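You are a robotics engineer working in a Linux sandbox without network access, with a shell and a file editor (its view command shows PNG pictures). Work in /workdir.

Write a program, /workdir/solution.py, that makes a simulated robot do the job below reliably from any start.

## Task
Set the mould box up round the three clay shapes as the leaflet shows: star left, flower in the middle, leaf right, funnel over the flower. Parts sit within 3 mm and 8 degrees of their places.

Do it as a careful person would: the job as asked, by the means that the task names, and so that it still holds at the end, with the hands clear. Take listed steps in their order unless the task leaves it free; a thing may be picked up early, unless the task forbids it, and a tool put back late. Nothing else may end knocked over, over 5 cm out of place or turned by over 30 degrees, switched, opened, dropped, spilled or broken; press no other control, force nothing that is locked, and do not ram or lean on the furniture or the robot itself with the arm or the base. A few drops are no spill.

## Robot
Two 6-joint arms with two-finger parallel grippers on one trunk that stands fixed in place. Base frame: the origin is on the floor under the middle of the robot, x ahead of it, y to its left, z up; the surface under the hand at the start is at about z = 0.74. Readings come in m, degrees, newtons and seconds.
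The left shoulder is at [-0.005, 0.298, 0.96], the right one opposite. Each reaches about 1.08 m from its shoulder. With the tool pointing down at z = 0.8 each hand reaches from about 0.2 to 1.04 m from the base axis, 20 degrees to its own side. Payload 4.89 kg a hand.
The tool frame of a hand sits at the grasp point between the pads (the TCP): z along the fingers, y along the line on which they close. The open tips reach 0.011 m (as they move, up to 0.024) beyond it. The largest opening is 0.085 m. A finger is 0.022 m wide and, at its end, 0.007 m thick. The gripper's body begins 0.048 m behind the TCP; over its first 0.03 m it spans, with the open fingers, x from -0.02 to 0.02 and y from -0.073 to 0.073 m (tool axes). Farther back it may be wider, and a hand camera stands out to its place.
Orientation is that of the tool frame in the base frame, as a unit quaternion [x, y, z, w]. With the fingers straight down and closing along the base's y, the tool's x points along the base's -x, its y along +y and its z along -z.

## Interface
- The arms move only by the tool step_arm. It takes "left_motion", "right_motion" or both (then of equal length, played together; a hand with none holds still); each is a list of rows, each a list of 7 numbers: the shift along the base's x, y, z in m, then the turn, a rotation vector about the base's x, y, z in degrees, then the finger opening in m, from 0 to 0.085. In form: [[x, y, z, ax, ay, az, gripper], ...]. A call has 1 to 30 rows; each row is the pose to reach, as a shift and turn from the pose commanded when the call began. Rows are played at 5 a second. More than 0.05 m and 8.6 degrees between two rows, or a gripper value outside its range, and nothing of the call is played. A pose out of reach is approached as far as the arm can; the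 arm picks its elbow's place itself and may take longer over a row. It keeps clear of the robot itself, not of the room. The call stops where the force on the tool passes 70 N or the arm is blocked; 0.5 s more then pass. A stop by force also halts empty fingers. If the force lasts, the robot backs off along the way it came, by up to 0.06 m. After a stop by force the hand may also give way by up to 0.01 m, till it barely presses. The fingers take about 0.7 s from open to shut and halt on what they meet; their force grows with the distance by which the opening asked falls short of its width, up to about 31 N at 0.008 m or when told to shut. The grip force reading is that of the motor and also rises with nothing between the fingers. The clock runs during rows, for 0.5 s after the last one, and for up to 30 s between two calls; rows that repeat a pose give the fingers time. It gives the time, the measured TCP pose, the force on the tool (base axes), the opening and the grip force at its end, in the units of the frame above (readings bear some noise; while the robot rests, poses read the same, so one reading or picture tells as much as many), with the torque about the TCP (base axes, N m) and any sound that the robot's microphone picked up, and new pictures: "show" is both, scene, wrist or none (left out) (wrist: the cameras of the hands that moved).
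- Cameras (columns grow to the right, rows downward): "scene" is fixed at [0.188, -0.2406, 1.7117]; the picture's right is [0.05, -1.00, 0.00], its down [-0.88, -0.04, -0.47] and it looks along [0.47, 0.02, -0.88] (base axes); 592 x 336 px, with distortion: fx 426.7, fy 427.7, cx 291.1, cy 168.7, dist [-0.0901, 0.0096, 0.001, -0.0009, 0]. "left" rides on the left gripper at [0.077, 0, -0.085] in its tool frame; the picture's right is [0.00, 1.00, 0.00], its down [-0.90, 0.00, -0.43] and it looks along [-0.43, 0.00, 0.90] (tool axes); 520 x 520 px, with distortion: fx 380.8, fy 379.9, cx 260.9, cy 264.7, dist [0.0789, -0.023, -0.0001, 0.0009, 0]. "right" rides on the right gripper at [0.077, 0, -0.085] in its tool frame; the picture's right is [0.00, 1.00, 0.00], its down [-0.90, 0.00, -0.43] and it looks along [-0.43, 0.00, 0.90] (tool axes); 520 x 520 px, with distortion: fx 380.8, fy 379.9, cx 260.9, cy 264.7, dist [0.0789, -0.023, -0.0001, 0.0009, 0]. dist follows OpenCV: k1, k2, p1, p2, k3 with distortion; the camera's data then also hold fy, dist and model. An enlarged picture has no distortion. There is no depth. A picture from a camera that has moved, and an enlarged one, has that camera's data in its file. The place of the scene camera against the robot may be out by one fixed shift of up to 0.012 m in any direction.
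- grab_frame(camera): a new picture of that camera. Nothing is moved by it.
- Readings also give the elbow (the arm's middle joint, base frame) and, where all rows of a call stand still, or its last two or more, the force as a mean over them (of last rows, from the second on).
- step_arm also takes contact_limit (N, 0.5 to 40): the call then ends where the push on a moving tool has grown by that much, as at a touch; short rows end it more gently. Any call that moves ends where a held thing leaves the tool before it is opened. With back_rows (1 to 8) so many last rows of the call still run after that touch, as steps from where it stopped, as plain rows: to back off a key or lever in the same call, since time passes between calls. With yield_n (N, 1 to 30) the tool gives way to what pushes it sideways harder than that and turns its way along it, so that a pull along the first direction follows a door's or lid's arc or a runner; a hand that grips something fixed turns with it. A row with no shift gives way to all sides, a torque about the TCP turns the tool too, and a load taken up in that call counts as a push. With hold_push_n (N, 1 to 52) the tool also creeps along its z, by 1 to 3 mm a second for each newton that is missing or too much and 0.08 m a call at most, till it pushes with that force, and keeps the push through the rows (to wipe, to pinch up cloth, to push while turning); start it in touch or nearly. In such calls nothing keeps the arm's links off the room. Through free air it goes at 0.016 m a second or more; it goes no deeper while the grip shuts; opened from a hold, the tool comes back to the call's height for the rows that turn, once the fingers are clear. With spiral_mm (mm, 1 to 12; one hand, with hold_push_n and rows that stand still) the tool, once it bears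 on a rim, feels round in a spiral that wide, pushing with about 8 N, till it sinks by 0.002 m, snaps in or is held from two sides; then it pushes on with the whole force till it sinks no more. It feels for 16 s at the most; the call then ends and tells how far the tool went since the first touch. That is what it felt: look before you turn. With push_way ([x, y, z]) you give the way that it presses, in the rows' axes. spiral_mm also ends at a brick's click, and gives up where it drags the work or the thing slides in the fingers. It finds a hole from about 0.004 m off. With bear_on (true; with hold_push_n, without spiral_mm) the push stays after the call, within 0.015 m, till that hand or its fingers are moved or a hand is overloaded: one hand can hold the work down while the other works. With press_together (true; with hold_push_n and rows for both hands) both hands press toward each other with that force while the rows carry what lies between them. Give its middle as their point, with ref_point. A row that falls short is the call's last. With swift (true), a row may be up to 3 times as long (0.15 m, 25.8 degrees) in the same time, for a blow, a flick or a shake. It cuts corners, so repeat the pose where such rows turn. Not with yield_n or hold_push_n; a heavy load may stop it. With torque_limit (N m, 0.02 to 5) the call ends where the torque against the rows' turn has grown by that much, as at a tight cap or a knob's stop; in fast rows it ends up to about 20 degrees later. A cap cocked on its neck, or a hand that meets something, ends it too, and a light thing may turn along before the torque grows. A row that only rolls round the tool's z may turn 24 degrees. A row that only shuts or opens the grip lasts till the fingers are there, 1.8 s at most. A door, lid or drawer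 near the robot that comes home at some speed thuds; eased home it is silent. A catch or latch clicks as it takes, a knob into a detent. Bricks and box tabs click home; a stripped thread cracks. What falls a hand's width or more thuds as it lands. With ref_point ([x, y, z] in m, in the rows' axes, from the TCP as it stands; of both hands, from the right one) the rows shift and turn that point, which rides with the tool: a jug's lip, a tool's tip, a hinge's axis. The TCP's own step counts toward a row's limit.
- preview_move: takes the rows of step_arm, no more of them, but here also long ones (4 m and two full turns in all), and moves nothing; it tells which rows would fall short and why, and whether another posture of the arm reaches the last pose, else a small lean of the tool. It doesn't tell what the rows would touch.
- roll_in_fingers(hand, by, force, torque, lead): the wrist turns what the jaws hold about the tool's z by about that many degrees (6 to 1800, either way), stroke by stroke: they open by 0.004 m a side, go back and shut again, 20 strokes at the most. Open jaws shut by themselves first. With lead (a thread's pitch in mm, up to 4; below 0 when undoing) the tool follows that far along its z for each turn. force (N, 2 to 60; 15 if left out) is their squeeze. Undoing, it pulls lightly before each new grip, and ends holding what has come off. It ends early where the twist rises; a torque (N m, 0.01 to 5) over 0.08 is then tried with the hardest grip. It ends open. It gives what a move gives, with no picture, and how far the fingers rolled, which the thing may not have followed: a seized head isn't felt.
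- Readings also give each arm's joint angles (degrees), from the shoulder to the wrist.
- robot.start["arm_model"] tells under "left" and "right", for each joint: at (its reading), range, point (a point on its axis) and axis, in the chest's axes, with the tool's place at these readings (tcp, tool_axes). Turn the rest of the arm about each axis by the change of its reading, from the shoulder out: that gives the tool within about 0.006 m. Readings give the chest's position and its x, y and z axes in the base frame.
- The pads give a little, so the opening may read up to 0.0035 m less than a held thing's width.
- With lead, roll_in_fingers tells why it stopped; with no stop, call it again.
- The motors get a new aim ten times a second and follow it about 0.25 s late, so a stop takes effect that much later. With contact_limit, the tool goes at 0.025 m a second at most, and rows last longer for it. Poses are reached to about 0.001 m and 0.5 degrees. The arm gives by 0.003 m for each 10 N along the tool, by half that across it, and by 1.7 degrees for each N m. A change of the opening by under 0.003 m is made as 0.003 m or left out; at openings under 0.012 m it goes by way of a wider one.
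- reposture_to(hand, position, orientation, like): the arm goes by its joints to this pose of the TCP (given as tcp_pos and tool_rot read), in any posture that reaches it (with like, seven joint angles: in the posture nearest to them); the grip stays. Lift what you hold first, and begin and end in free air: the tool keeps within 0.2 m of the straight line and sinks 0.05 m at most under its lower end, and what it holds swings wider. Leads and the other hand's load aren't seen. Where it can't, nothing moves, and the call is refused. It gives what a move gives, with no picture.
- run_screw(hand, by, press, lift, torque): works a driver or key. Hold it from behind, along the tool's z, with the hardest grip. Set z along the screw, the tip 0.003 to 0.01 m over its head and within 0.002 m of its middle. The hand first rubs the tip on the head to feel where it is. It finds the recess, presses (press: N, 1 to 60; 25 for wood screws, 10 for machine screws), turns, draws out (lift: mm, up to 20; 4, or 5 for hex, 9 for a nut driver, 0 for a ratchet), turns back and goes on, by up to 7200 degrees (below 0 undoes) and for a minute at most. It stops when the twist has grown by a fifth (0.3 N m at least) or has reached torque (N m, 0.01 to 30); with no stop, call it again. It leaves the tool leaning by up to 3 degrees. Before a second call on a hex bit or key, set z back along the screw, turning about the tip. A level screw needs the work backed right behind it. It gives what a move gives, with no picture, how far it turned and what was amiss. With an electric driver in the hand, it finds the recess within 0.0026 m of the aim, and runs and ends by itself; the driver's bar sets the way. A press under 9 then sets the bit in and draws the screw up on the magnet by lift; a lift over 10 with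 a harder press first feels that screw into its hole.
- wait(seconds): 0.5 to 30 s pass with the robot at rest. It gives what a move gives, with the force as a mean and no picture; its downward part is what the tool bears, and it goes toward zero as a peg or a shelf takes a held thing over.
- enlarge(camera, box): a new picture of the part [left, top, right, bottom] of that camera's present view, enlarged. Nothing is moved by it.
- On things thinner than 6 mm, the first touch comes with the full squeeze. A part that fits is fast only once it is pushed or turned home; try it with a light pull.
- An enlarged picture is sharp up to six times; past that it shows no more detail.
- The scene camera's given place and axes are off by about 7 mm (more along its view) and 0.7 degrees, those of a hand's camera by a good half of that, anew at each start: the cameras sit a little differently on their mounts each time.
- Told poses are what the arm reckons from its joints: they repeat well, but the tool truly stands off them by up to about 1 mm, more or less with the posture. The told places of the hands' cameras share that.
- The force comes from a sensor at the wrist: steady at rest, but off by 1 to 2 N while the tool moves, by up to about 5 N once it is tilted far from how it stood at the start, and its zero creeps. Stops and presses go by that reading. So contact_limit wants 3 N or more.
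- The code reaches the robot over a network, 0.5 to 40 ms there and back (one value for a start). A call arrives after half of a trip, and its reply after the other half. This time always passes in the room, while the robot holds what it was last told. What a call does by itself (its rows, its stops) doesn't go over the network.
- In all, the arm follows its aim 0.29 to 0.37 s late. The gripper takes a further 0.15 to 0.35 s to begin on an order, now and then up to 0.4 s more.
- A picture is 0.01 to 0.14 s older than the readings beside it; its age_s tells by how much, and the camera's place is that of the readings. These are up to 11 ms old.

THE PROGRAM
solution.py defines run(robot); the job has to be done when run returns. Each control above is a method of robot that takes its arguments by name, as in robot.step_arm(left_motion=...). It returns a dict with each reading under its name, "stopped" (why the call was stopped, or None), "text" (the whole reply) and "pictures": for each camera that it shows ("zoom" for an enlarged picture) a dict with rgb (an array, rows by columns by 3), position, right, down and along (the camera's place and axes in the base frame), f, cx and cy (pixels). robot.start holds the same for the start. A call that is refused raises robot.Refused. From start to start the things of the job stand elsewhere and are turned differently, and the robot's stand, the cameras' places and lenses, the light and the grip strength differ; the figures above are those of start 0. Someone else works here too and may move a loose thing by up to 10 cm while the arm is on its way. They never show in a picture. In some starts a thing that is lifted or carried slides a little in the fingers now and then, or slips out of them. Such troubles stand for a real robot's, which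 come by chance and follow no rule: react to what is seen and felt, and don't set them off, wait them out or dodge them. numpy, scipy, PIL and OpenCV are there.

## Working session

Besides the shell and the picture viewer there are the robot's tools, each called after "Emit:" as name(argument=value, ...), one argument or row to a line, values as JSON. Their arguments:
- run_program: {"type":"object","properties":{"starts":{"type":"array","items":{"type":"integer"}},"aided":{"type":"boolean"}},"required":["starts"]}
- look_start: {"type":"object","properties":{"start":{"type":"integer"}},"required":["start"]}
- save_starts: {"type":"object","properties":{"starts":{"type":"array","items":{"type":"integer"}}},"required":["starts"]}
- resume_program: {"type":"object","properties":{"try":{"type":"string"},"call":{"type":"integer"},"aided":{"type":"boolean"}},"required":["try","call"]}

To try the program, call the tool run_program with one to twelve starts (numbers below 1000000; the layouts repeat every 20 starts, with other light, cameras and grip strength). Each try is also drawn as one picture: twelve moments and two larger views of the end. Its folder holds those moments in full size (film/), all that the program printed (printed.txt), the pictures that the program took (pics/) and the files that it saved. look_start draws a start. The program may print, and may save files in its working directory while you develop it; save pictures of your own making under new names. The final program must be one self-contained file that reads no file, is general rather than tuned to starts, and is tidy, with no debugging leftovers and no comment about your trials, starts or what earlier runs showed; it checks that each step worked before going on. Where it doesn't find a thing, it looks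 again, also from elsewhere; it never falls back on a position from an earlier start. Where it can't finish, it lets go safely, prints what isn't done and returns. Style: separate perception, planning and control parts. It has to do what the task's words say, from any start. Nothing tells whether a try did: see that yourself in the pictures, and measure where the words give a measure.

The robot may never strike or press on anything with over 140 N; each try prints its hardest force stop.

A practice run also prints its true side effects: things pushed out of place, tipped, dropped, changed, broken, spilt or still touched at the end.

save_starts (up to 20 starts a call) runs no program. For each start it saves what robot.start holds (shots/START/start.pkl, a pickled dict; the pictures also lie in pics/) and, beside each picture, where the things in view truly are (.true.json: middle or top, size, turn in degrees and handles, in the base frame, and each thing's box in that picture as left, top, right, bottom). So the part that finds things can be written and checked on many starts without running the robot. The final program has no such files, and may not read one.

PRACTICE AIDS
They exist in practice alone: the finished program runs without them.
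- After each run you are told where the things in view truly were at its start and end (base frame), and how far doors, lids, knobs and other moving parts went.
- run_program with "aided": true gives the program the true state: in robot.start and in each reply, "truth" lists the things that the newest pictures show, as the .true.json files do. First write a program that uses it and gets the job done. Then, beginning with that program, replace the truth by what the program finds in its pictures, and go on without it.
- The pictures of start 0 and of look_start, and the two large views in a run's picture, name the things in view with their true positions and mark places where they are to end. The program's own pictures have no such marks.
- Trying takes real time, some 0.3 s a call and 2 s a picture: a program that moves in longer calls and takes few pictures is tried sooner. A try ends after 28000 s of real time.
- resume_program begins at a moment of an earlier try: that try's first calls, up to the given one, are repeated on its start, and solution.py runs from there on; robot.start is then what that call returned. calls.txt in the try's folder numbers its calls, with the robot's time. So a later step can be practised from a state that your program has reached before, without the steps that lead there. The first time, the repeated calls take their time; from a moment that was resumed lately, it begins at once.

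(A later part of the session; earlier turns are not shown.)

Emit:
run_program(
  starts=[110,111,112,113,114,115,116,117,118,119],
)

```text
start 110: the program ran to its end; ended at 1025 s after 487 calls; force stops 0; side effects: none; picture: runs/029_start110/film.png
truly, at the start (base frame, m): cream clay star middle [0.47, -0.214, 0.751], turned 0.0 degrees; brown clay flower middle [0.475, -0.286, 0.751], turned -10.0 degrees; grey clay leaf middle [0.563, -0.1, 0.763], turned 110.0 degrees; pink key stud middle [0.474, -0.168, 0.752], turned 142.0 degrees; pink key stud middle [0.466, -0.13, 0.752], turned 32.0 degrees; long blue wall middle [0.583, 0.19, 0.781], turned -90.0 degrees; long blue wall middle [0.693, 0.19, 0.781], turned -90.0 degrees; short blue wall middle [0.748, 0.19, 0.781], turned -90.0 degrees; short blue wall middle [0.638, 0.19, 0.781], turned -90.0 degrees; orange corner clip middle [0.637, -0.209, 0.761], turned 60.0 degrees; orange corner clip middle [0.801, -0.104, 0.761], turned -88.0 degrees; orange corner clip middle [0.79, 0.157, 0.761], turned 77.0 degrees; orange corner clip middle [0.773, -0.17, 0.761], turned 92.0 degrees; white funnel bridge middle [0.781, -0.333, 0.773], turned -52.0 degrees; yellow t-shirt middle [0.667, -0.525, 0.775], its own corners (two of the hem, then the upper outer ends) [[0.587, -0.52, 0.742], [0.662, -0.502, 0.741], [0.684, -0.623, 0.741], [0.606, -0.452, 0.743]], the middle of its top edge [0.759, -0.577, 0.742], 17% lying open; black mould base middle [0.678, -0.03, 0.763], turned -90.0 degrees
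truly, at the end (base frame, m): cream clay star middle [0.678, 0.012, 0.775], turned 90.0 degrees; brown clay flower middle [0.678, -0.031, 0.775], turned 90.0 degrees; grey clay leaf middle [0.678, -0.072, 0.775], turned 90.0 degrees; pink key stud middle [0.704, -0.01, 0.776], turned -59.0 degrees; pink key stud middle [0.652, -0.051, 0.776], turned 145.0 degrees; long blue wall middle [0.719, -0.031, 0.788], turned -90.0 degrees; long blue wall middle [0.637, -0.03, 0.788], turned -90.0 degrees; short blue wall middle [0.677, -0.098, 0.788], turned 180.0 degrees; short blue wall middle [0.678, 0.038, 0.788], turned 180.0 degrees; orange corner clip middle [0.645, -0.09, 0.811], turned 0.0 degrees; orange corner clip middle [0.645, 0.03, 0.811], turned -90.0 degrees; orange corner clip middle [0.711, -0.091, 0.811], turned 90.0 degrees; orange corner clip middle [0.711, 0.03, 0.811], turned 180.0 degrees; white funnel bridge middle [0.678, -0.029, 0.827], turned -90.0 degrees; black mould base middle [0.678, -0.03, 0.763], turned -90.0 degrees; mould parts board middle [0.668, -0.03, 0.753], turned -90.0 degrees
The stud is in place.
Trouble: the stud is no longer where it was
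The stud is in place.
The flower is in place.
The leaf is in place.
The star is in place.
The long wall is in place.
The long wall is in place.
The short wall is in place.
The short wall is in place.
The clip is in place.
The clip is in place.
The clip is in place.
The clip is in place.
The bridge is in place.
The mould box is set up.

start 111: the program ran to its end; ended at 950 s after 458 calls; force stops 0; side effects: none; picture: runs/029_start111/film.png
truly, at the start (base frame, m): cream clay star middle [0.428, -0.141, 0.751], turned -60.0 degrees; brown clay flower middle [0.446, -0.248, 0.751], turned -95.0 degrees; grey clay leaf middle [0.45, -0.005, 0.752], turned 58.0 degrees; pink key stud middle [0.479, 0.019, 0.764], turned -4.0 degrees; pink key stud middle [0.496, 0.077, 0.764], turned -25.0 degrees; long blue wall middle [0.533, 0.24, 0.781], turned -90.0 degrees; long blue wall middle [0.643, 0.24, 0.781], turned -90.0 degrees; short blue wall middle [0.698, 0.24, 0.781], turned -90.0 degrees; short blue wall middle [0.588, 0.24, 0.781], turned -90.0 degrees; orange corner clip middle [0.585, -0.122, 0.761], turned -90.0 degrees; orange corner clip middle [0.738, -0.155, 0.761], turned -110.0 degrees; orange corner clip middle [0.574, -0.182, 0.761], turned -121.0 degrees; orange corner clip middle [0.678, -0.116, 0.761], turned -127.0 degrees; white funnel bridge middle [0.689, -0.314, 0.773], turned -172.0 degrees; black mould base middle [0.628, 0.02, 0.763], turned -90.0 degrees; mould parts board middle [0.618, 0.02, 0.753], turned -90.0 degrees
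truly, at the end (base frame, m): cream clay star middle [0.629, 0.063, 0.775], turned 90.0 degrees; brown clay flower middle [0.629, 0.021, 0.775], turned -90.0 degrees; grey clay leaf middle [0.628, -0.021, 0.775], turned 90.0 degrees; pink key stud middle [0.602, 0.0, 0.776], turned 19.0 degrees; pink key stud middle [0.654, 0.042, 0.776], turned -63.0 degrees; long blue wall middle [0.669, 0.021, 0.788], turned -90.0 degrees; long blue wall middle [0.588, 0.021, 0.788], turned -90.0 degrees; short blue wall middle [0.628, -0.047, 0.788], turned 180.0 degrees; short blue wall middle [0.628, 0.089, 0.788], turned 180.0 degrees; orange corner clip middle [0.662, 0.081, 0.811], turned -180.0 degrees; orange corner clip middle [0.596, 0.081, 0.811], turned -90.0 degrees; orange corner clip middle [0.595, -0.039, 0.811], turned 0.0 degrees; orange corner clip middle [0.661, -0.039, 0.811], turned 90.0 degrees; white funnel bridge middle [0.628, 0.021, 0.827], turned 90.0 degrees; black mould base middle [0.628, 0.021, 0.763], turned -90.0 degrees; mould parts board middle [0.618, 0.02, 0.753], turned -90.0 degrees
The stud is in place.
The stud is in place.
The leaf is in place.
The star is in place.
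The flower is in place.
The long wall is in place.
The long wall is in place.
The short wall is in place.
The short wall is in place.
The clip is in place.
The clip is in place.
The clip is in place.
The clip is in place.
The bridge is in place.
The mould box is set up.

start 112: the program ran to its end; ended at 1157 s after 523 calls; force stops 0; side effects: none; picture: runs/029_start112/film.png
truly, at the start (base frame, m): cream clay star middle [0.476, -0.246, 0.751], turned 139.0 degrees; brown clay flower middle [0.633, -0.32, 0.763], turned 105.0 degrees; grey clay leaf middle [0.603, -0.181, 0.765], turned -69.0 degrees; pink key stud middle [0.578, 0.073, 0.764], turned -112.0 degrees; pink key stud middle [0.555, 0.04, 0.764], turned -173.0 degrees; long blue wall middle [0.583, 0.19, 0.781], turned -90.0 degrees; long blue wall middle [0.693, 0.19, 0.781], turned -90.0 degrees; short blue wall middle [0.748, 0.19, 0.781], turned -90.0 degrees; short blue wall middle [0.638, 0.19, 0.781], turned -90.0 degrees; orange corner clip middle [0.795, 0.05, 0.761], turned 173.0 degrees; orange corner clip middle [0.665, -0.163, 0.761], turned -85.0 degrees; orange corner clip middle [0.795, -0.17, 0.761], turned -14.0 degrees; orange corner clip middle [0.807, -0.08, 0.761], turned 84.0 degrees; white funnel bridge middle [0.776, -0.332, 0.773], turned 28.0 degrees; yellow t-shirt middle [0.667, -0.525, 0.775], its own corners (two of the hem, then the upper outer ends) [[0.587, -0.52, 0.742], [0.662, -0.502, 0.741], [0.684, -0.623, 0.741], [0.606, -0.452, 0.743]], the middle of its top edge [0.759, -0.577, 0.742], 17% lying open; black mould base middle [0.678, -0.03, 0.763], turned -90.0 degrees
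truly, at the end (base frame, m): cream clay star middle [0.678, 0.013, 0.775], turned -91.0 degrees; brown clay flower middle [0.678, -0.03, 0.775], turned -90.0 degrees; grey clay leaf middle [0.678, -0.072, 0.775], turned -90.0 degrees; pink key stud middle [0.704, -0.009, 0.776], turned -177.0 degrees; pink key stud middle [0.652, -0.051, 0.776], turned -156.0 degrees; long blue wall middle [0.719, -0.03, 0.788], turned -90.0 degrees; long blue wall middle [0.637, -0.03, 0.788], turned -90.0 degrees; short blue wall middle [0.678, -0.098, 0.788], turned -180.0 degrees; short blue wall middle [0.678, 0.039, 0.788], turned -180.0 degrees; orange corner clip middle [0.711, 0.031, 0.811], turned -180.0 degrees; orange corner clip middle [0.645, -0.091, 0.811], turned 0.0 degrees; orange corner clip middle [0.711, -0.09, 0.811], turned 90.0 degrees; orange corner clip middle [0.645, 0.031, 0.811], turned -90.0 degrees; white funnel bridge middle [0.678, -0.029, 0.827], turned -90.0 degrees; black mould base middle [0.678, -0.03, 0.763], turned -90.0 degrees; mould parts board middle [0.668, -0.03, 0.753], turned -90.0 degrees
The stud is in place.
Trouble: the stud is no longer where it was
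Trouble: the stud has to be put aside for now
The stud is in place.
The leaf is in place.
The star is in place.
The flower is in place.
The long wall is in place.
The long wall is in place.
The short wall is in place.
The short wall is in place.
The clip is in place.
The clip is in place.
The clip is in place.
The clip is in place.
The bridge is in place.
The mould box is set up.

start 113: the program ran to its end; ended at 1206 s after 587 calls; force stops 0; side effects: none; picture: runs/029_start113/film.png
truly, at the start (base frame, m): cream clay star middle [0.47, -0.211, 0.751], turned 154.0 degrees; brown clay flower middle [0.491, -0.276, 0.755], turned 84.0 degrees; grey clay leaf middle [0.474, -0.058, 0.752], turned 1.0 degrees; pink key stud middle [0.492, -0.137, 0.752], turned -146.0 degrees; pink key stud middle [0.613, -0.161, 0.764], turned 151.0 degrees; long blue wall middle [0.583, 0.24, 0.781], turned -90.0 degrees; long blue wall middle [0.693, 0.24, 0.781], turned -90.0 degrees; short blue wall middle [0.748, 0.24, 0.781], turned -90.0 degrees; short blue wall middle [0.638, 0.24, 0.781], turned -90.0 degrees; orange corner clip middle [0.799, -0.185, 0.761], turned -51.0 degrees; orange corner clip middle [0.643, -0.113, 0.761], turned -177.0 degrees; orange corner clip middle [0.699, -0.154, 0.761], turned 101.0 degrees; orange corner clip middle [0.804, -0.072, 0.761], turned -170.0 degrees; white funnel bridge middle [0.735, -0.282, 0.773], turned 150.0 degrees; black mould base middle [0.678, 0.02, 0.763], turned -90.0 degrees; mould parts board middle [0.668, 0.02, 0.753], turned -90.0 degrees
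truly, at the end (base frame, m): cream clay star middle [0.677, 0.062, 0.775], turned -90.0 degrees; brown clay flower middle [0.678, 0.02, 0.775], turned -90.0 degrees; grey clay leaf middle [0.678, -0.022, 0.775], turned -90.0 degrees; pink key stud middle [0.652, -0.001, 0.776], turned -164.0 degrees; pink key stud middle [0.704, 0.041, 0.776], turned 146.0 degrees; long blue wall middle [0.637, 0.02, 0.788], turned -90.0 degrees; long blue wall middle [0.718, 0.021, 0.788], turned -90.0 degrees; short blue wall middle [0.678, -0.048, 0.788], turned -180.0 degrees; short blue wall middle [0.678, 0.088, 0.788], turned -180.0 degrees; orange corner clip middle [0.71, -0.04, 0.811], turned 90.0 degrees; orange corner clip middle [0.644, -0.041, 0.811], turned 0.0 degrees; orange corner clip middle [0.71, 0.081, 0.811], turned 180.0 degrees; orange corner clip middle [0.644, 0.081, 0.811], turned -90.0 degrees; white funnel bridge middle [0.677, 0.021, 0.827], turned 90.0 degrees; black mould base middle [0.678, 0.02, 0.763], turned -90.0 degrees; mould parts board middle [0.668, 0.02, 0.753], turned -90.0 degrees
The stud is in place.
The stud is in place.
The leaf is in place.
The flower is in place.
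The star is in place.
Trouble: the long wall does not go into its place
The long wall is in place.
The long wall is in place.
The short wall is in place.
The short wall is in place.
The clip is in place.
The clip is in place.
The clip is in place.
The clip is in place.
Trouble: the bridge has left the right hand
The bridge is in place.
The mould box is set up.

start 114: the program ran to its end; ended at 862 s after 444 calls; force stops 0; side effects: none; picture: runs/029_start114/film.png
truly, at the start (base frame, m): cream clay star middle [0.563, -0.18, 0.765], turned -90.0 degrees; brown clay flower middle [0.543, -0.326, 0.763], turned -167.0 degrees; grey clay leaf middle [0.491, -0.15, 0.751], turned 23.0 degrees; pink key stud middle [0.537, -0.039, 0.764], turned -120.0 degrees; pink key stud middle [0.594, 0.14, 0.764], turned -87.0 degrees; long blue wall middle [0.583, 0.24, 0.781], turned -90.0 degrees; long blue wall middle [0.693, 0.24, 0.781], turned -90.0 degrees; short blue wall middle [0.748, 0.24, 0.781], turned -90.0 degrees; short blue wall middle [0.638, 0.24, 0.781], turned -90.0 degrees; orange corner clip middle [0.764, -0.202, 0.761], turned -104.0 degrees; orange corner clip middle [0.621, -0.163, 0.761], turned -100.0 degrees; orange corner clip middle [0.793, -0.028, 0.761], turned -90.0 degrees; orange corner clip middle [0.691, -0.109, 0.761], turned -97.0 degrees; white funnel bridge middle [0.75, -0.317, 0.773], turned 66.0 degrees; yellow t-shirt middle [0.667, -0.475, 0.775], its own corners (two of the hem, then the upper outer ends) [[0.587, -0.47, 0.742], [0.662, -0.452, 0.741], [0.684, -0.573, 0.741], [0.606, -0.402, 0.743]], the middle of its top edge [0.759, -0.527, 0.742], 17% lying open; black mould base middle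 [0.678, 0.02, 0.763], turned -90.0 degrees
truly, at the end (base frame, m): cream clay star middle [0.678, 0.063, 0.775], turned -90.0 degrees; brown clay flower middle [0.678, 0.02, 0.775], turned -89.0 degrees; grey clay leaf middle [0.678, -0.021, 0.775], turned -90.0 degrees; pink key stud middle [0.704, 0.042, 0.776], turned -122.0 degrees; pink key stud middle [0.652, 0.0, 0.776], turned -141.0 degrees; long blue wall middle [0.718, 0.021, 0.788], turned -90.0 degrees; long blue wall middle [0.637, 0.02, 0.788], turned -90.0 degrees; short blue wall middle [0.678, -0.048, 0.788], turned -180.0 degrees; short blue wall middle [0.677, 0.088, 0.788], turned 180.0 degrees; orange corner clip middle [0.711, -0.04, 0.811], turned 90.0 degrees; orange corner clip middle [0.645, -0.041, 0.811], turned 0.0 degrees; orange corner clip middle [0.644, 0.081, 0.811], turned -90.0 degrees; orange corner clip middle [0.711, 0.081, 0.811], turned -180.0 degrees; white funnel bridge middle [0.677, 0.02, 0.827], turned -90.0 degrees; black mould base middle [0.678, 0.02, 0.763], turned -90.0 degrees; mould parts board middle [0.668, 0.02, 0.753], turned -90.0 degrees
The stud is in place.
The stud is in place.
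The leaf is in place.
The star is in place.
The flower is in place.
The long wall is in place.
The long wall is in place.
The short wall is in place.
The short wall is in place.
The clip is in place.
The clip is in place.
The clip is in place.
The clip is in place.
The bridge is in place.
The mould box is set up.

start 115: the program ran to its end; ended at 1071 s after 513 calls; force stops 0; side effects: none; picture: runs/029_start115/film.png
truly, at the start (base frame, m): cream clay star middle [0.663, -0.18, 0.765], turned -90.0 degrees; brown clay flower middle [0.686, -0.293, 0.763], turned 141.0 degrees; grey clay leaf middle [0.595, -0.14, 0.752], turned 84.0 degrees; pink key stud middle [0.686, 0.053, 0.764], turned -176.0 degrees; pink key stud middle [0.589, -0.095, 0.752], turned -71.0 degrees; long blue wall middle [0.683, 0.24, 0.781], turned -90.0 degrees; long blue wall middle [0.793, 0.24, 0.781], turned -90.0 degrees; short blue wall middle [0.848, 0.24, 0.781], turned -90.0 degrees; short blue wall middle [0.738, 0.24, 0.781], turned -90.0 degrees; orange corner clip middle [0.757, -0.123, 0.761], turned -94.0 degrees; orange corner clip middle [0.736, -0.192, 0.761], turned -90.0 degrees; orange corner clip middle [0.889, 0.136, 0.761], turned -142.0 degrees; orange corner clip middle [0.885, -0.164, 0.761], turned -10.0 degrees; white funnel bridge middle [0.856, -0.248, 0.773], turned 93.0 degrees; yellow t-shirt middle [0.767, -0.475, 0.775], its own corners (two of the hem, then the upper outer ends) [[0.687, -0.47, 0.742], [0.762, -0.452, 0.741], [0.784, -0.573, 0.741], [0.706, -0.402, 0.743]], the middle of its top edge [0.859, -0.527, 0.742], 17% lying open; black mould base middle [0.778, 0.02, 0.763], turned -90.0 degrees
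truly, at the end (base frame, m): cream clay star middle [0.778, 0.063, 0.775], turned -90.0 degrees; brown clay flower middle [0.779, 0.02, 0.775], turned -90.0 degrees; grey clay leaf middle [0.778, -0.022, 0.775], turned 90.0 degrees; pink key stud middle [0.805, 0.042, 0.776], turned 180.0 degrees; pink key stud middle [0.752, -0.001, 0.776], turned 41.0 degrees; long blue wall middle [0.819, 0.02, 0.788], turned -90.0 degrees; long blue wall middle [0.738, 0.02, 0.788], turned -90.0 degrees; short blue wall middle [0.779, -0.048, 0.788], turned -180.0 degrees; short blue wall middle [0.779, 0.088, 0.788], turned -180.0 degrees; orange corner clip middle [0.812, -0.041, 0.811], turned 90.0 degrees; orange corner clip middle [0.745, -0.04, 0.811], turned 0.0 degrees; orange corner clip middle [0.811, 0.081, 0.811], turned -180.0 degrees; orange corner clip middle [0.745, 0.08, 0.811], turned -90.0 degrees; white funnel bridge middle [0.779, 0.02, 0.827], turned -90.0 degrees; black mould base middle [0.778, 0.02, 0.763], turned -90.0 degrees; mould parts board middle [0.768, 0.02, 0.753], turned -90.0 degrees
The stud is in place.
The stud is in place.
The leaf is in place.
The star is in place.
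The flower is in place.
The long wall is in place.
The long wall is in place.
The short wall is in place.
Trouble: the short wall has left the left hand
The short wall is in place.
The clip is in place.
The clip is in place.
The clip is in place.
The clip is in place.
The bridge is in place.
The mould box is set up.

start 116: the program ran to its end; ended at 1171 s after 557 calls; force stops 0; side effects: none; picture: runs/029_start116/film.png
truly, at the start (base frame, m): cream clay star middle [0.563, -0.23, 0.765], turned -90.0 degrees; brown clay flower middle [0.573, -0.382, 0.763], turned -5.0 degrees; grey clay leaf middle [0.492, -0.212, 0.752], turned 104.0 degrees; pink key stud middle [0.483, 0.063, 0.746], turned -80.0 degrees; pink key stud middle [0.498, -0.262, 0.752], turned -63.0 degrees; long blue wall middle [0.583, 0.19, 0.781], turned -90.0 degrees; long blue wall middle [0.693, 0.19, 0.781], turned -90.0 degrees; short blue wall middle [0.748, 0.19, 0.781], turned -90.0 degrees; short blue wall middle [0.638, 0.19, 0.781], turned -90.0 degrees; orange corner clip middle [0.635, -0.182, 0.761], turned 78.0 degrees; orange corner clip middle [0.674, -0.246, 0.761], turned -109.0 degrees; orange corner clip middle [0.635, 0.101, 0.761], turned 11.0 degrees; orange corner clip middle [0.798, -0.213, 0.761], turned -25.0 degrees; white funnel bridge middle [0.755, -0.319, 0.773], turned 177.0 degrees; yellow t-shirt middle [0.667, -0.525, 0.775], its own corners (two of the hem, then the upper outer ends) [[0.586, -0.52, 0.742], [0.662, -0.502, 0.741], [0.683, -0.623, 0.741], [0.606, -0.452, 0.743]], the middle of its top edge [0.759, -0.578, 0.742], 17% lying open; black mould base middle [0.678, -0.03, 0.763], turned -90.0 degrees
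truly, at the end (base frame, m): cream clay star middle [0.678, 0.012, 0.775], turned -90.0 degrees; brown clay flower middle [0.678, -0.031, 0.775], turned 90.0 degrees; grey clay leaf middle [0.678, -0.073, 0.775], turned -89.0 degrees; pink key stud middle [0.653, -0.051, 0.776], turned -79.0 degrees; pink key stud middle [0.704, -0.009, 0.776], turned -30.0 degrees; long blue wall middle [0.719, -0.03, 0.788], turned -90.0 degrees; long blue wall middle [0.638, -0.031, 0.788], turned -90.0 degrees; short blue wall middle [0.679, -0.098, 0.788], turned 180.0 degrees; short blue wall middle [0.679, 0.038, 0.788], turned 180.0 degrees; orange corner clip middle [0.711, 0.03, 0.811], turned 180.0 degrees; orange corner clip middle [0.711, -0.091, 0.811], turned 90.0 degrees; orange corner clip middle [0.645, -0.091, 0.811], turned 0.0 degrees; orange corner clip middle [0.645, 0.03, 0.811], turned -90.0 degrees; white funnel bridge middle [0.678, -0.03, 0.827], turned 90.0 degrees; black mould base middle [0.678, -0.03, 0.763], turned -90.0 degrees; mould parts board middle [0.668, -0.03, 0.753], turned -90.0 degrees
The stud is in place.
The stud is in place.
Trouble: the leaf has left the left hand
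The leaf is in place.
The star is in place.
The flower is in place.
The long wall is in place.
The long wall is in place.
The short wall is in place.
The short wall is in place.
The clip is in place.
The clip is in place.
Trouble: the clip has left the right hand
The clip is in place.
The clip is in place.
The bridge is in place.
The mould box is set up.

start 117: the program ran to its end; ended at 1071 s after 510 calls; force stops 0; side effects: none; picture: runs/029_start117/film.png
truly, at the start (base frame, m): cream clay star middle [0.52, -0.277, 0.751], turned 176.0 degrees; brown clay flower middle [0.519, -0.367, 0.751], turned 58.0 degrees; grey clay leaf middle [0.559, -0.195, 0.75], turned -1.0 degrees; pink key stud middle [0.608, -0.008, 0.764], turned -111.0 degrees; pink key stud middle [0.603, 0.036, 0.764], turned 33.0 degrees; long blue wall middle [0.633, 0.14, 0.781], turned -90.0 degrees; long blue wall middle [0.743, 0.14, 0.781], turned -90.0 degrees; short blue wall middle [0.798, 0.14, 0.781], turned -90.0 degrees; short blue wall middle [0.688, 0.14, 0.781], turned -90.0 degrees; orange corner clip middle [0.845, -0.218, 0.761], turned -36.0 degrees; orange corner clip middle [0.678, -0.222, 0.761], turned -65.0 degrees; orange corner clip middle [0.755, -0.222, 0.761], turned -90.0 degrees; orange corner clip middle [0.819, -0.291, 0.761], turned 57.0 degrees; white funnel bridge middle [0.701, -0.436, 0.773], turned -74.0 degrees; black mould base middle [0.728, -0.08, 0.763], turned -90.0 degrees; mould parts board middle [0.718, -0.08, 0.753], turned -90.0 degrees
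truly, at the end (base frame, m): cream clay star middle [0.728, -0.038, 0.775], turned 90.0 degrees; brown clay flower middle [0.729, -0.08, 0.775], turned 91.0 degrees; grey clay leaf middle [0.729, -0.122, 0.775], turned 91.0 degrees; pink key stud middle [0.755, -0.059, 0.776], turned -118.0 degrees; pink key stud middle [0.703, -0.102, 0.776], turned 28.0 degrees; long blue wall middle [0.769, -0.081, 0.788], turned -90.0 degrees; long blue wall middle [0.688, -0.08, 0.788], turned -90.0 degrees; short blue wall middle [0.729, -0.149, 0.788], turned 0.0 degrees; short blue wall middle [0.728, -0.013, 0.788], turned -180.0 degrees; orange corner clip middle [0.695, -0.02, 0.811], turned -90.0 degrees; orange corner clip middle [0.696, -0.141, 0.811], turned 0.0 degrees; orange corner clip middle [0.761, -0.02, 0.811], turned -180.0 degrees; orange corner clip middle [0.762, -0.14, 0.811], turned 91.0 degrees; white funnel bridge middle [0.729, -0.08, 0.827], turned -90.0 degrees; black mould base middle [0.729, -0.08, 0.763], turned -90.0 degrees; mould parts board middle [0.718, -0.08, 0.753], turned -90.0 degrees
The stud is in place.
The stud is in place.
Trouble: the star is no longer where it was
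The star is in place.
The leaf is in place.
The flower is in place.
The long wall is in place.
The long wall is in place.
The short wall is in place.
Trouble: the short wall has left the left hand
The short wall is in place.
The clip is in place.
The clip is in place.
The clip is in place.
The clip is in place.
The bridge is in place.
The mould box is set up.

start 118: the program ran to its end; ended at 1050 s after 521 calls; force stops 0; side effects: none; picture: runs/029_start118/film.png
truly, at the start (base frame, m): cream clay star middle [0.563, -0.291, 0.763], turned 102.0 degrees; brown clay flower middle [0.587, -0.381, 0.763], turned 103.0 degrees; grey clay leaf middle [0.513, -0.22, 0.765], turned -90.0 degrees; pink key stud middle [0.451, -0.215, 0.752], turned 102.0 degrees; long blue wall middle [0.533, 0.14, 0.781], turned -90.0 degrees; long blue wall middle [0.643, 0.14, 0.781], turned -90.0 degrees; short blue wall middle [0.698, 0.14, 0.781], turned -90.0 degrees; short blue wall middle [0.588, 0.14, 0.781], turned -90.0 degrees; orange corner clip middle [0.741, -0.108, 0.761], turned -137.0 degrees; orange corner clip middle [0.755, -0.263, 0.761], turned -99.0 degrees; orange corner clip middle [0.656, -0.222, 0.761], turned -90.0 degrees; orange corner clip middle [0.596, -0.21, 0.761], turned -127.0 degrees; white funnel bridge middle [0.725, -0.406, 0.773], turned -178.0 degrees; yellow t-shirt middle [0.617, -0.575, 0.775], its own corners (two of the hem, then the upper outer ends) [[0.537, -0.57, 0.742], [0.612, -0.552, 0.741], [0.634, -0.673, 0.741], [0.557, -0.502, 0.743]], the middle of its top edge [0.709, -0.627, 0.742], 17% lying open; black mould base middle [0.628, -0.08, 0.763], turned -90.0 degrees; mould parts board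 middle [0.618, -0.08, 0.753], turned -90.0 degrees
truly, at the end (base frame, m): cream clay star middle [0.629, -0.038, 0.775], turned 89.0 degrees; brown clay flower middle [0.629, -0.08, 0.775], turned -90.0 degrees; grey clay leaf middle [0.629, -0.121, 0.775], turned -90.0 degrees; pink key stud middle [0.655, -0.058, 0.776], turned -168.0 degrees; pink key stud middle [0.603, -0.101, 0.776], turned -105.0 degrees; long blue wall middle [0.669, -0.08, 0.788], turned -90.0 degrees; long blue wall middle [0.588, -0.08, 0.788], turned -90.0 degrees; short blue wall middle [0.629, -0.148, 0.788], turned 180.0 degrees; short blue wall middle [0.629, -0.012, 0.788], turned 180.0 degrees; orange corner clip middle [0.661, -0.14, 0.811], turned 90.0 degrees; orange corner clip middle [0.595, -0.02, 0.811], turned -90.0 degrees; orange corner clip middle [0.595, -0.14, 0.811], turned 1.0 degrees; orange corner clip middle [0.661, -0.019, 0.811], turned 180.0 degrees; white funnel bridge middle [0.628, -0.08, 0.827], turned 90.0 degrees; black mould base middle [0.629, -0.08, 0.763], turned -90.0 degrees; mould parts board middle [0.618, -0.08, 0.753], turned -90.0 degrees
The stud is in place.
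Trouble: the fingers shut to 0.0 mm on a stud of 12.8 mm
The stud is in place.
The leaf is in place.
The star is in place.
The flower is in place.
Trouble: the long wall sits 3.8 mm and 0 degrees off its place
The long wall is in place.
The short wall is in place.
The short wall is in place.
The clip is in place.
The clip is in place.
The clip is in place.
The clip is in place.
The bridge is in place.
The mould box is set up.

start 119: the program ran to its end; ended at 908 s after 439 calls; force stops 0; side effects: none; picture: runs/029_start119/film.png
truly, at the start (base frame, m): cream clay star middle [0.544, -0.17, 0.751], turned 52.0 degrees; brown clay flower middle [0.547, -0.317, 0.751], turned 116.0 degrees; grey clay leaf middle [0.595, -0.1, 0.764], turned -173.0 degrees; pink key stud middle [0.639, -0.138, 0.764], turned 5.0 degrees; pink key stud middle [0.589, 0.064, 0.764], turned -9.0 degrees; long blue wall middle [0.633, 0.19, 0.781], turned -90.0 degrees; long blue wall middle [0.743, 0.19, 0.781], turned -90.0 degrees; short blue wall middle [0.798, 0.19, 0.781], turned -90.0 degrees; short blue wall middle [0.688, 0.19, 0.781], turned -90.0 degrees; orange corner clip middle [0.818, -0.19, 0.761], turned 156.0 degrees; orange corner clip middle [0.707, -0.236, 0.761], turned 66.0 degrees; orange corner clip middle [0.755, -0.172, 0.761], turned -90.0 degrees; orange corner clip middle [0.785, -0.247, 0.761], turned -10.0 degrees; white funnel bridge middle [0.819, -0.371, 0.773], turned -42.0 degrees; black mould base middle [0.728, -0.03, 0.763], turned -90.0 degrees; mould parts board middle [0.718, -0.03, 0.753], turned -90.0 degrees
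truly, at the end (base frame, m): cream clay star middle [0.728, 0.012, 0.775], turned 90.0 degrees; brown clay flower middle [0.728, -0.03, 0.775], turned 89.0 degrees; grey clay leaf middle [0.728, -0.072, 0.775], turned -90.0 degrees; pink key stud middle [0.754, -0.009, 0.776], turned -22.0 degrees; pink key stud middle [0.702, -0.051, 0.776], turned 107.0 degrees; long blue wall middle [0.769, -0.03, 0.788], turned -90.0 degrees; long blue wall middle [0.687, -0.03, 0.788], turned -90.0 degrees; short blue wall middle [0.728, -0.098, 0.788], turned 0.0 degrees; short blue wall middle [0.728, 0.038, 0.788], turned 180.0 degrees; orange corner clip middle [0.695, 0.031, 0.811], turned -90.0 degrees; orange corner clip middle [0.695, -0.091, 0.811], turned 0.0 degrees; orange corner clip middle [0.761, 0.03, 0.811], turned -180.0 degrees; orange corner clip middle [0.761, -0.09, 0.811], turned 90.0 degrees; white funnel bridge middle [0.728, -0.029, 0.827], turned -90.0 degrees; black mould base middle [0.728, -0.03, 0.763], turned -90.0 degrees; mould parts board middle [0.718, -0.03, 0.753], turned -90.0 degrees
The stud is in place.
The stud is in place.
The flower is in place.
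The leaf is in place.
The star is in place.
The long wall is in place.
The long wall is in place.
The short wall is in place.
The short wall is in place.
The clip is in place.
The clip is in place.
The clip is in place.
The clip is in place.
The bridge is in place.
The mould box is set up.
```

```bash
cd /workdir && md5sum solution.py /tmp/solution_final2.py && wc -l solution.py && python3 -m py_compile solution.py && echo compiled && ls runs | tail -15 && ls runs/029_start113
```

```text
de80ca542a91da9b9a483515c3194383  solution.py
de80ca542a91da9b9a483515c3194383  /tmp/solution_final2.py
2390 solution.py
compiled
028_start95
028_start96
028_start97
028_start98
028_start99
029_start110
029_start111
029_start112
029_start113
029_start114
029_start115
029_start116
029_start117
029_start118
029_start119
calls.txt
film
film.png
pics
printed.txt
solution.py
```

View /workdir/runs/029_start113/film.png

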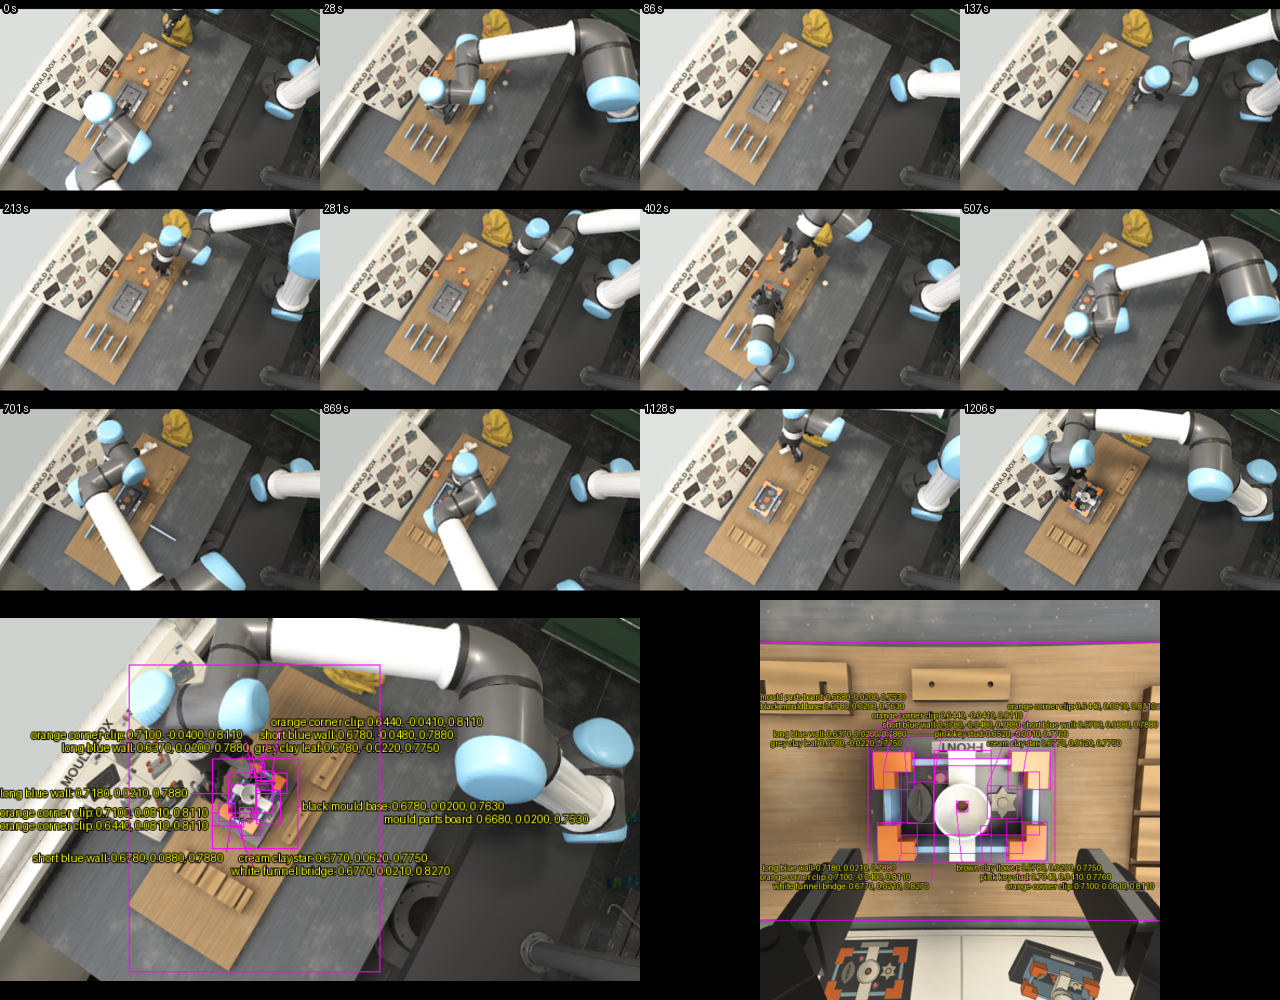

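```bash
cd /workdir && for s in 110 111 112 113 114 115 116 117 118 119; do echo "== $s $(md5sum < runs/029_start$s/solution.py | cut -c1-8)"; cat runs/029_start$s/printed.txt | cut -c1-220 | tail -30; done; grep -nE "open\(|truth|pickle|imread|np\.load|imwrite" solution.py | head
```

```text
== 110 de80ca54
The stud is in place.
Trouble: the stud is no longer where it was
The stud is in place.
The flower is in place.
The leaf is in place.
The star is in place.
The long wall is in place.
The long wall is in place.
The short wall is in place.
The short wall is in place.
The clip is in place.
The clip is in place.
The clip is in place.
The clip is in place.
The bridge is in place.
The mould box is set up.
== 111 de80ca54
The stud is in place.
The stud is in place.
The leaf is in place.
The star is in place.
The flower is in place.
The long wall is in place.
The long wall is in place.
The short wall is in place.
The short wall is in place.
The clip is in place.
The clip is in place.
The clip is in place.
The clip is in place.
The bridge is in place.
The mould box is set up.
== 112 de80ca54
The stud is in place.
Trouble: the stud is no longer where it was
Trouble: the stud has to be put aside for now
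The stud is in place.
The leaf is in place.
The star is in place.
The flower is in place.
The long wall is in place.
The long wall is in place.
The short wall is in place.
The short wall is in place.
The clip is in place.
The clip is in place.
The clip is in place.
The clip is in place.
The bridge is in place.
The mould box is set up.
== 113 de80ca54
The stud is in place.
The stud is in place.
The leaf is in place.
The flower is in place.
The star is in place.
Trouble: the long wall does not go into its place
The long wall is in place.
The long wall is in place.
The short wall is in place.
The short wall is in place.
The clip is in place.
The clip is in place.
The clip is in place.
The clip is in place.
Trouble: the bridge has left the right hand
The bridge is in place.
The mould box is set up.
== 114 de80ca54
The stud is in place.
The stud is in place.
The leaf is in place.
The star is in place.
The flower is in place.
The long wall is in place.
The long wall is in place.
The short wall is in place.
The short wall is in place.
The clip is in place.
The clip is in place.
The clip is in place.
The clip is in place.
The bridge is in place.
The mould box is set up.
== 115 de80ca54
The stud is in place.
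The stud is in place.
The leaf is in place.
The star is in place.
The flower is in place.
The long wall is in place.
The long wall is in place.
The short wall is in place.
Trouble: the short wall has left the left hand
The short wall is in place.
The clip is in place.
The clip is in place.
The clip is in place.
The clip is in place.
The bridge is in place.
The mould box is set up.
== 116 de80ca54
The stud is in place.
The stud is in place.
Trouble: the leaf has left the left hand
The leaf is in place.
The star is in place.
The flower is in place.
The long wall is in place.
The long wall is in place.
The short wall is in place.
The short wall is in place.
The clip is in place.
The clip is in place.
Trouble: the clip has left the right hand
The clip is in place.
The clip is in place.
The bridge is in place.
The mould box is set up.
== 117 de80ca54
The stud is in place.
The stud is in place.
Trouble: the star is no longer where it was
The star is in place.
The leaf is in place.
The flower is in place.
The long wall is in place.
The long wall is in place.
The short wall is in place.
Trouble: the short wall has left the left hand
The short wall is in place.
The clip is in place.
The clip is in place.
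The clip is in place.
The clip is in place.
The bridge is in place.
The mould box is set up.
== 118 de80ca54
The stud is in place.
Trouble: the fingers shut to 0.0 mm on a stud of 12.8 mm
The stud is in place.
The leaf is in place.
The star is in place.
The flower is in place.
Trouble: the long wall sits 3.8 mm and 0 degrees off its place
The long wall is in place.
The short wall is in place.
The short wall is in place.
The clip is in place.
The clip is in place.
The clip is in place.
The clip is in place.
The bridge is in place.
The mould box is set up.
== 119 de80ca54
The stud is in place.
The stud is in place.
The flower is in place.
The leaf is in place.
The star is in place.
The long wall is in place.
The long wall is in place.
The short wall is in place.
The short wall is in place.
The clip is in place.
The clip is in place.
The clip is in place.
The clip is in place.
The bridge is in place.
The mould box is set up.
1888:    def open(self, opening):
1901:            self.open(max(self.width, grip.width) + PICK_ROOM)
1971:        hand.open(WIDEST)
2208:        hand.open(0)
2222:        hand.open(grip.width + grip.room)
2261:        taker.open(transfer.place_grip.width + PICK_ROOM)
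2268:        giver.open(giver.width + PICK_ROOM)
2323:        hand.open(hand.width + RELEASE_ROOM)
2357:        hand.open(hand.width + PICK_ROOM)
2370:                hand.open(hand.opening + PICK_ROOM)
```

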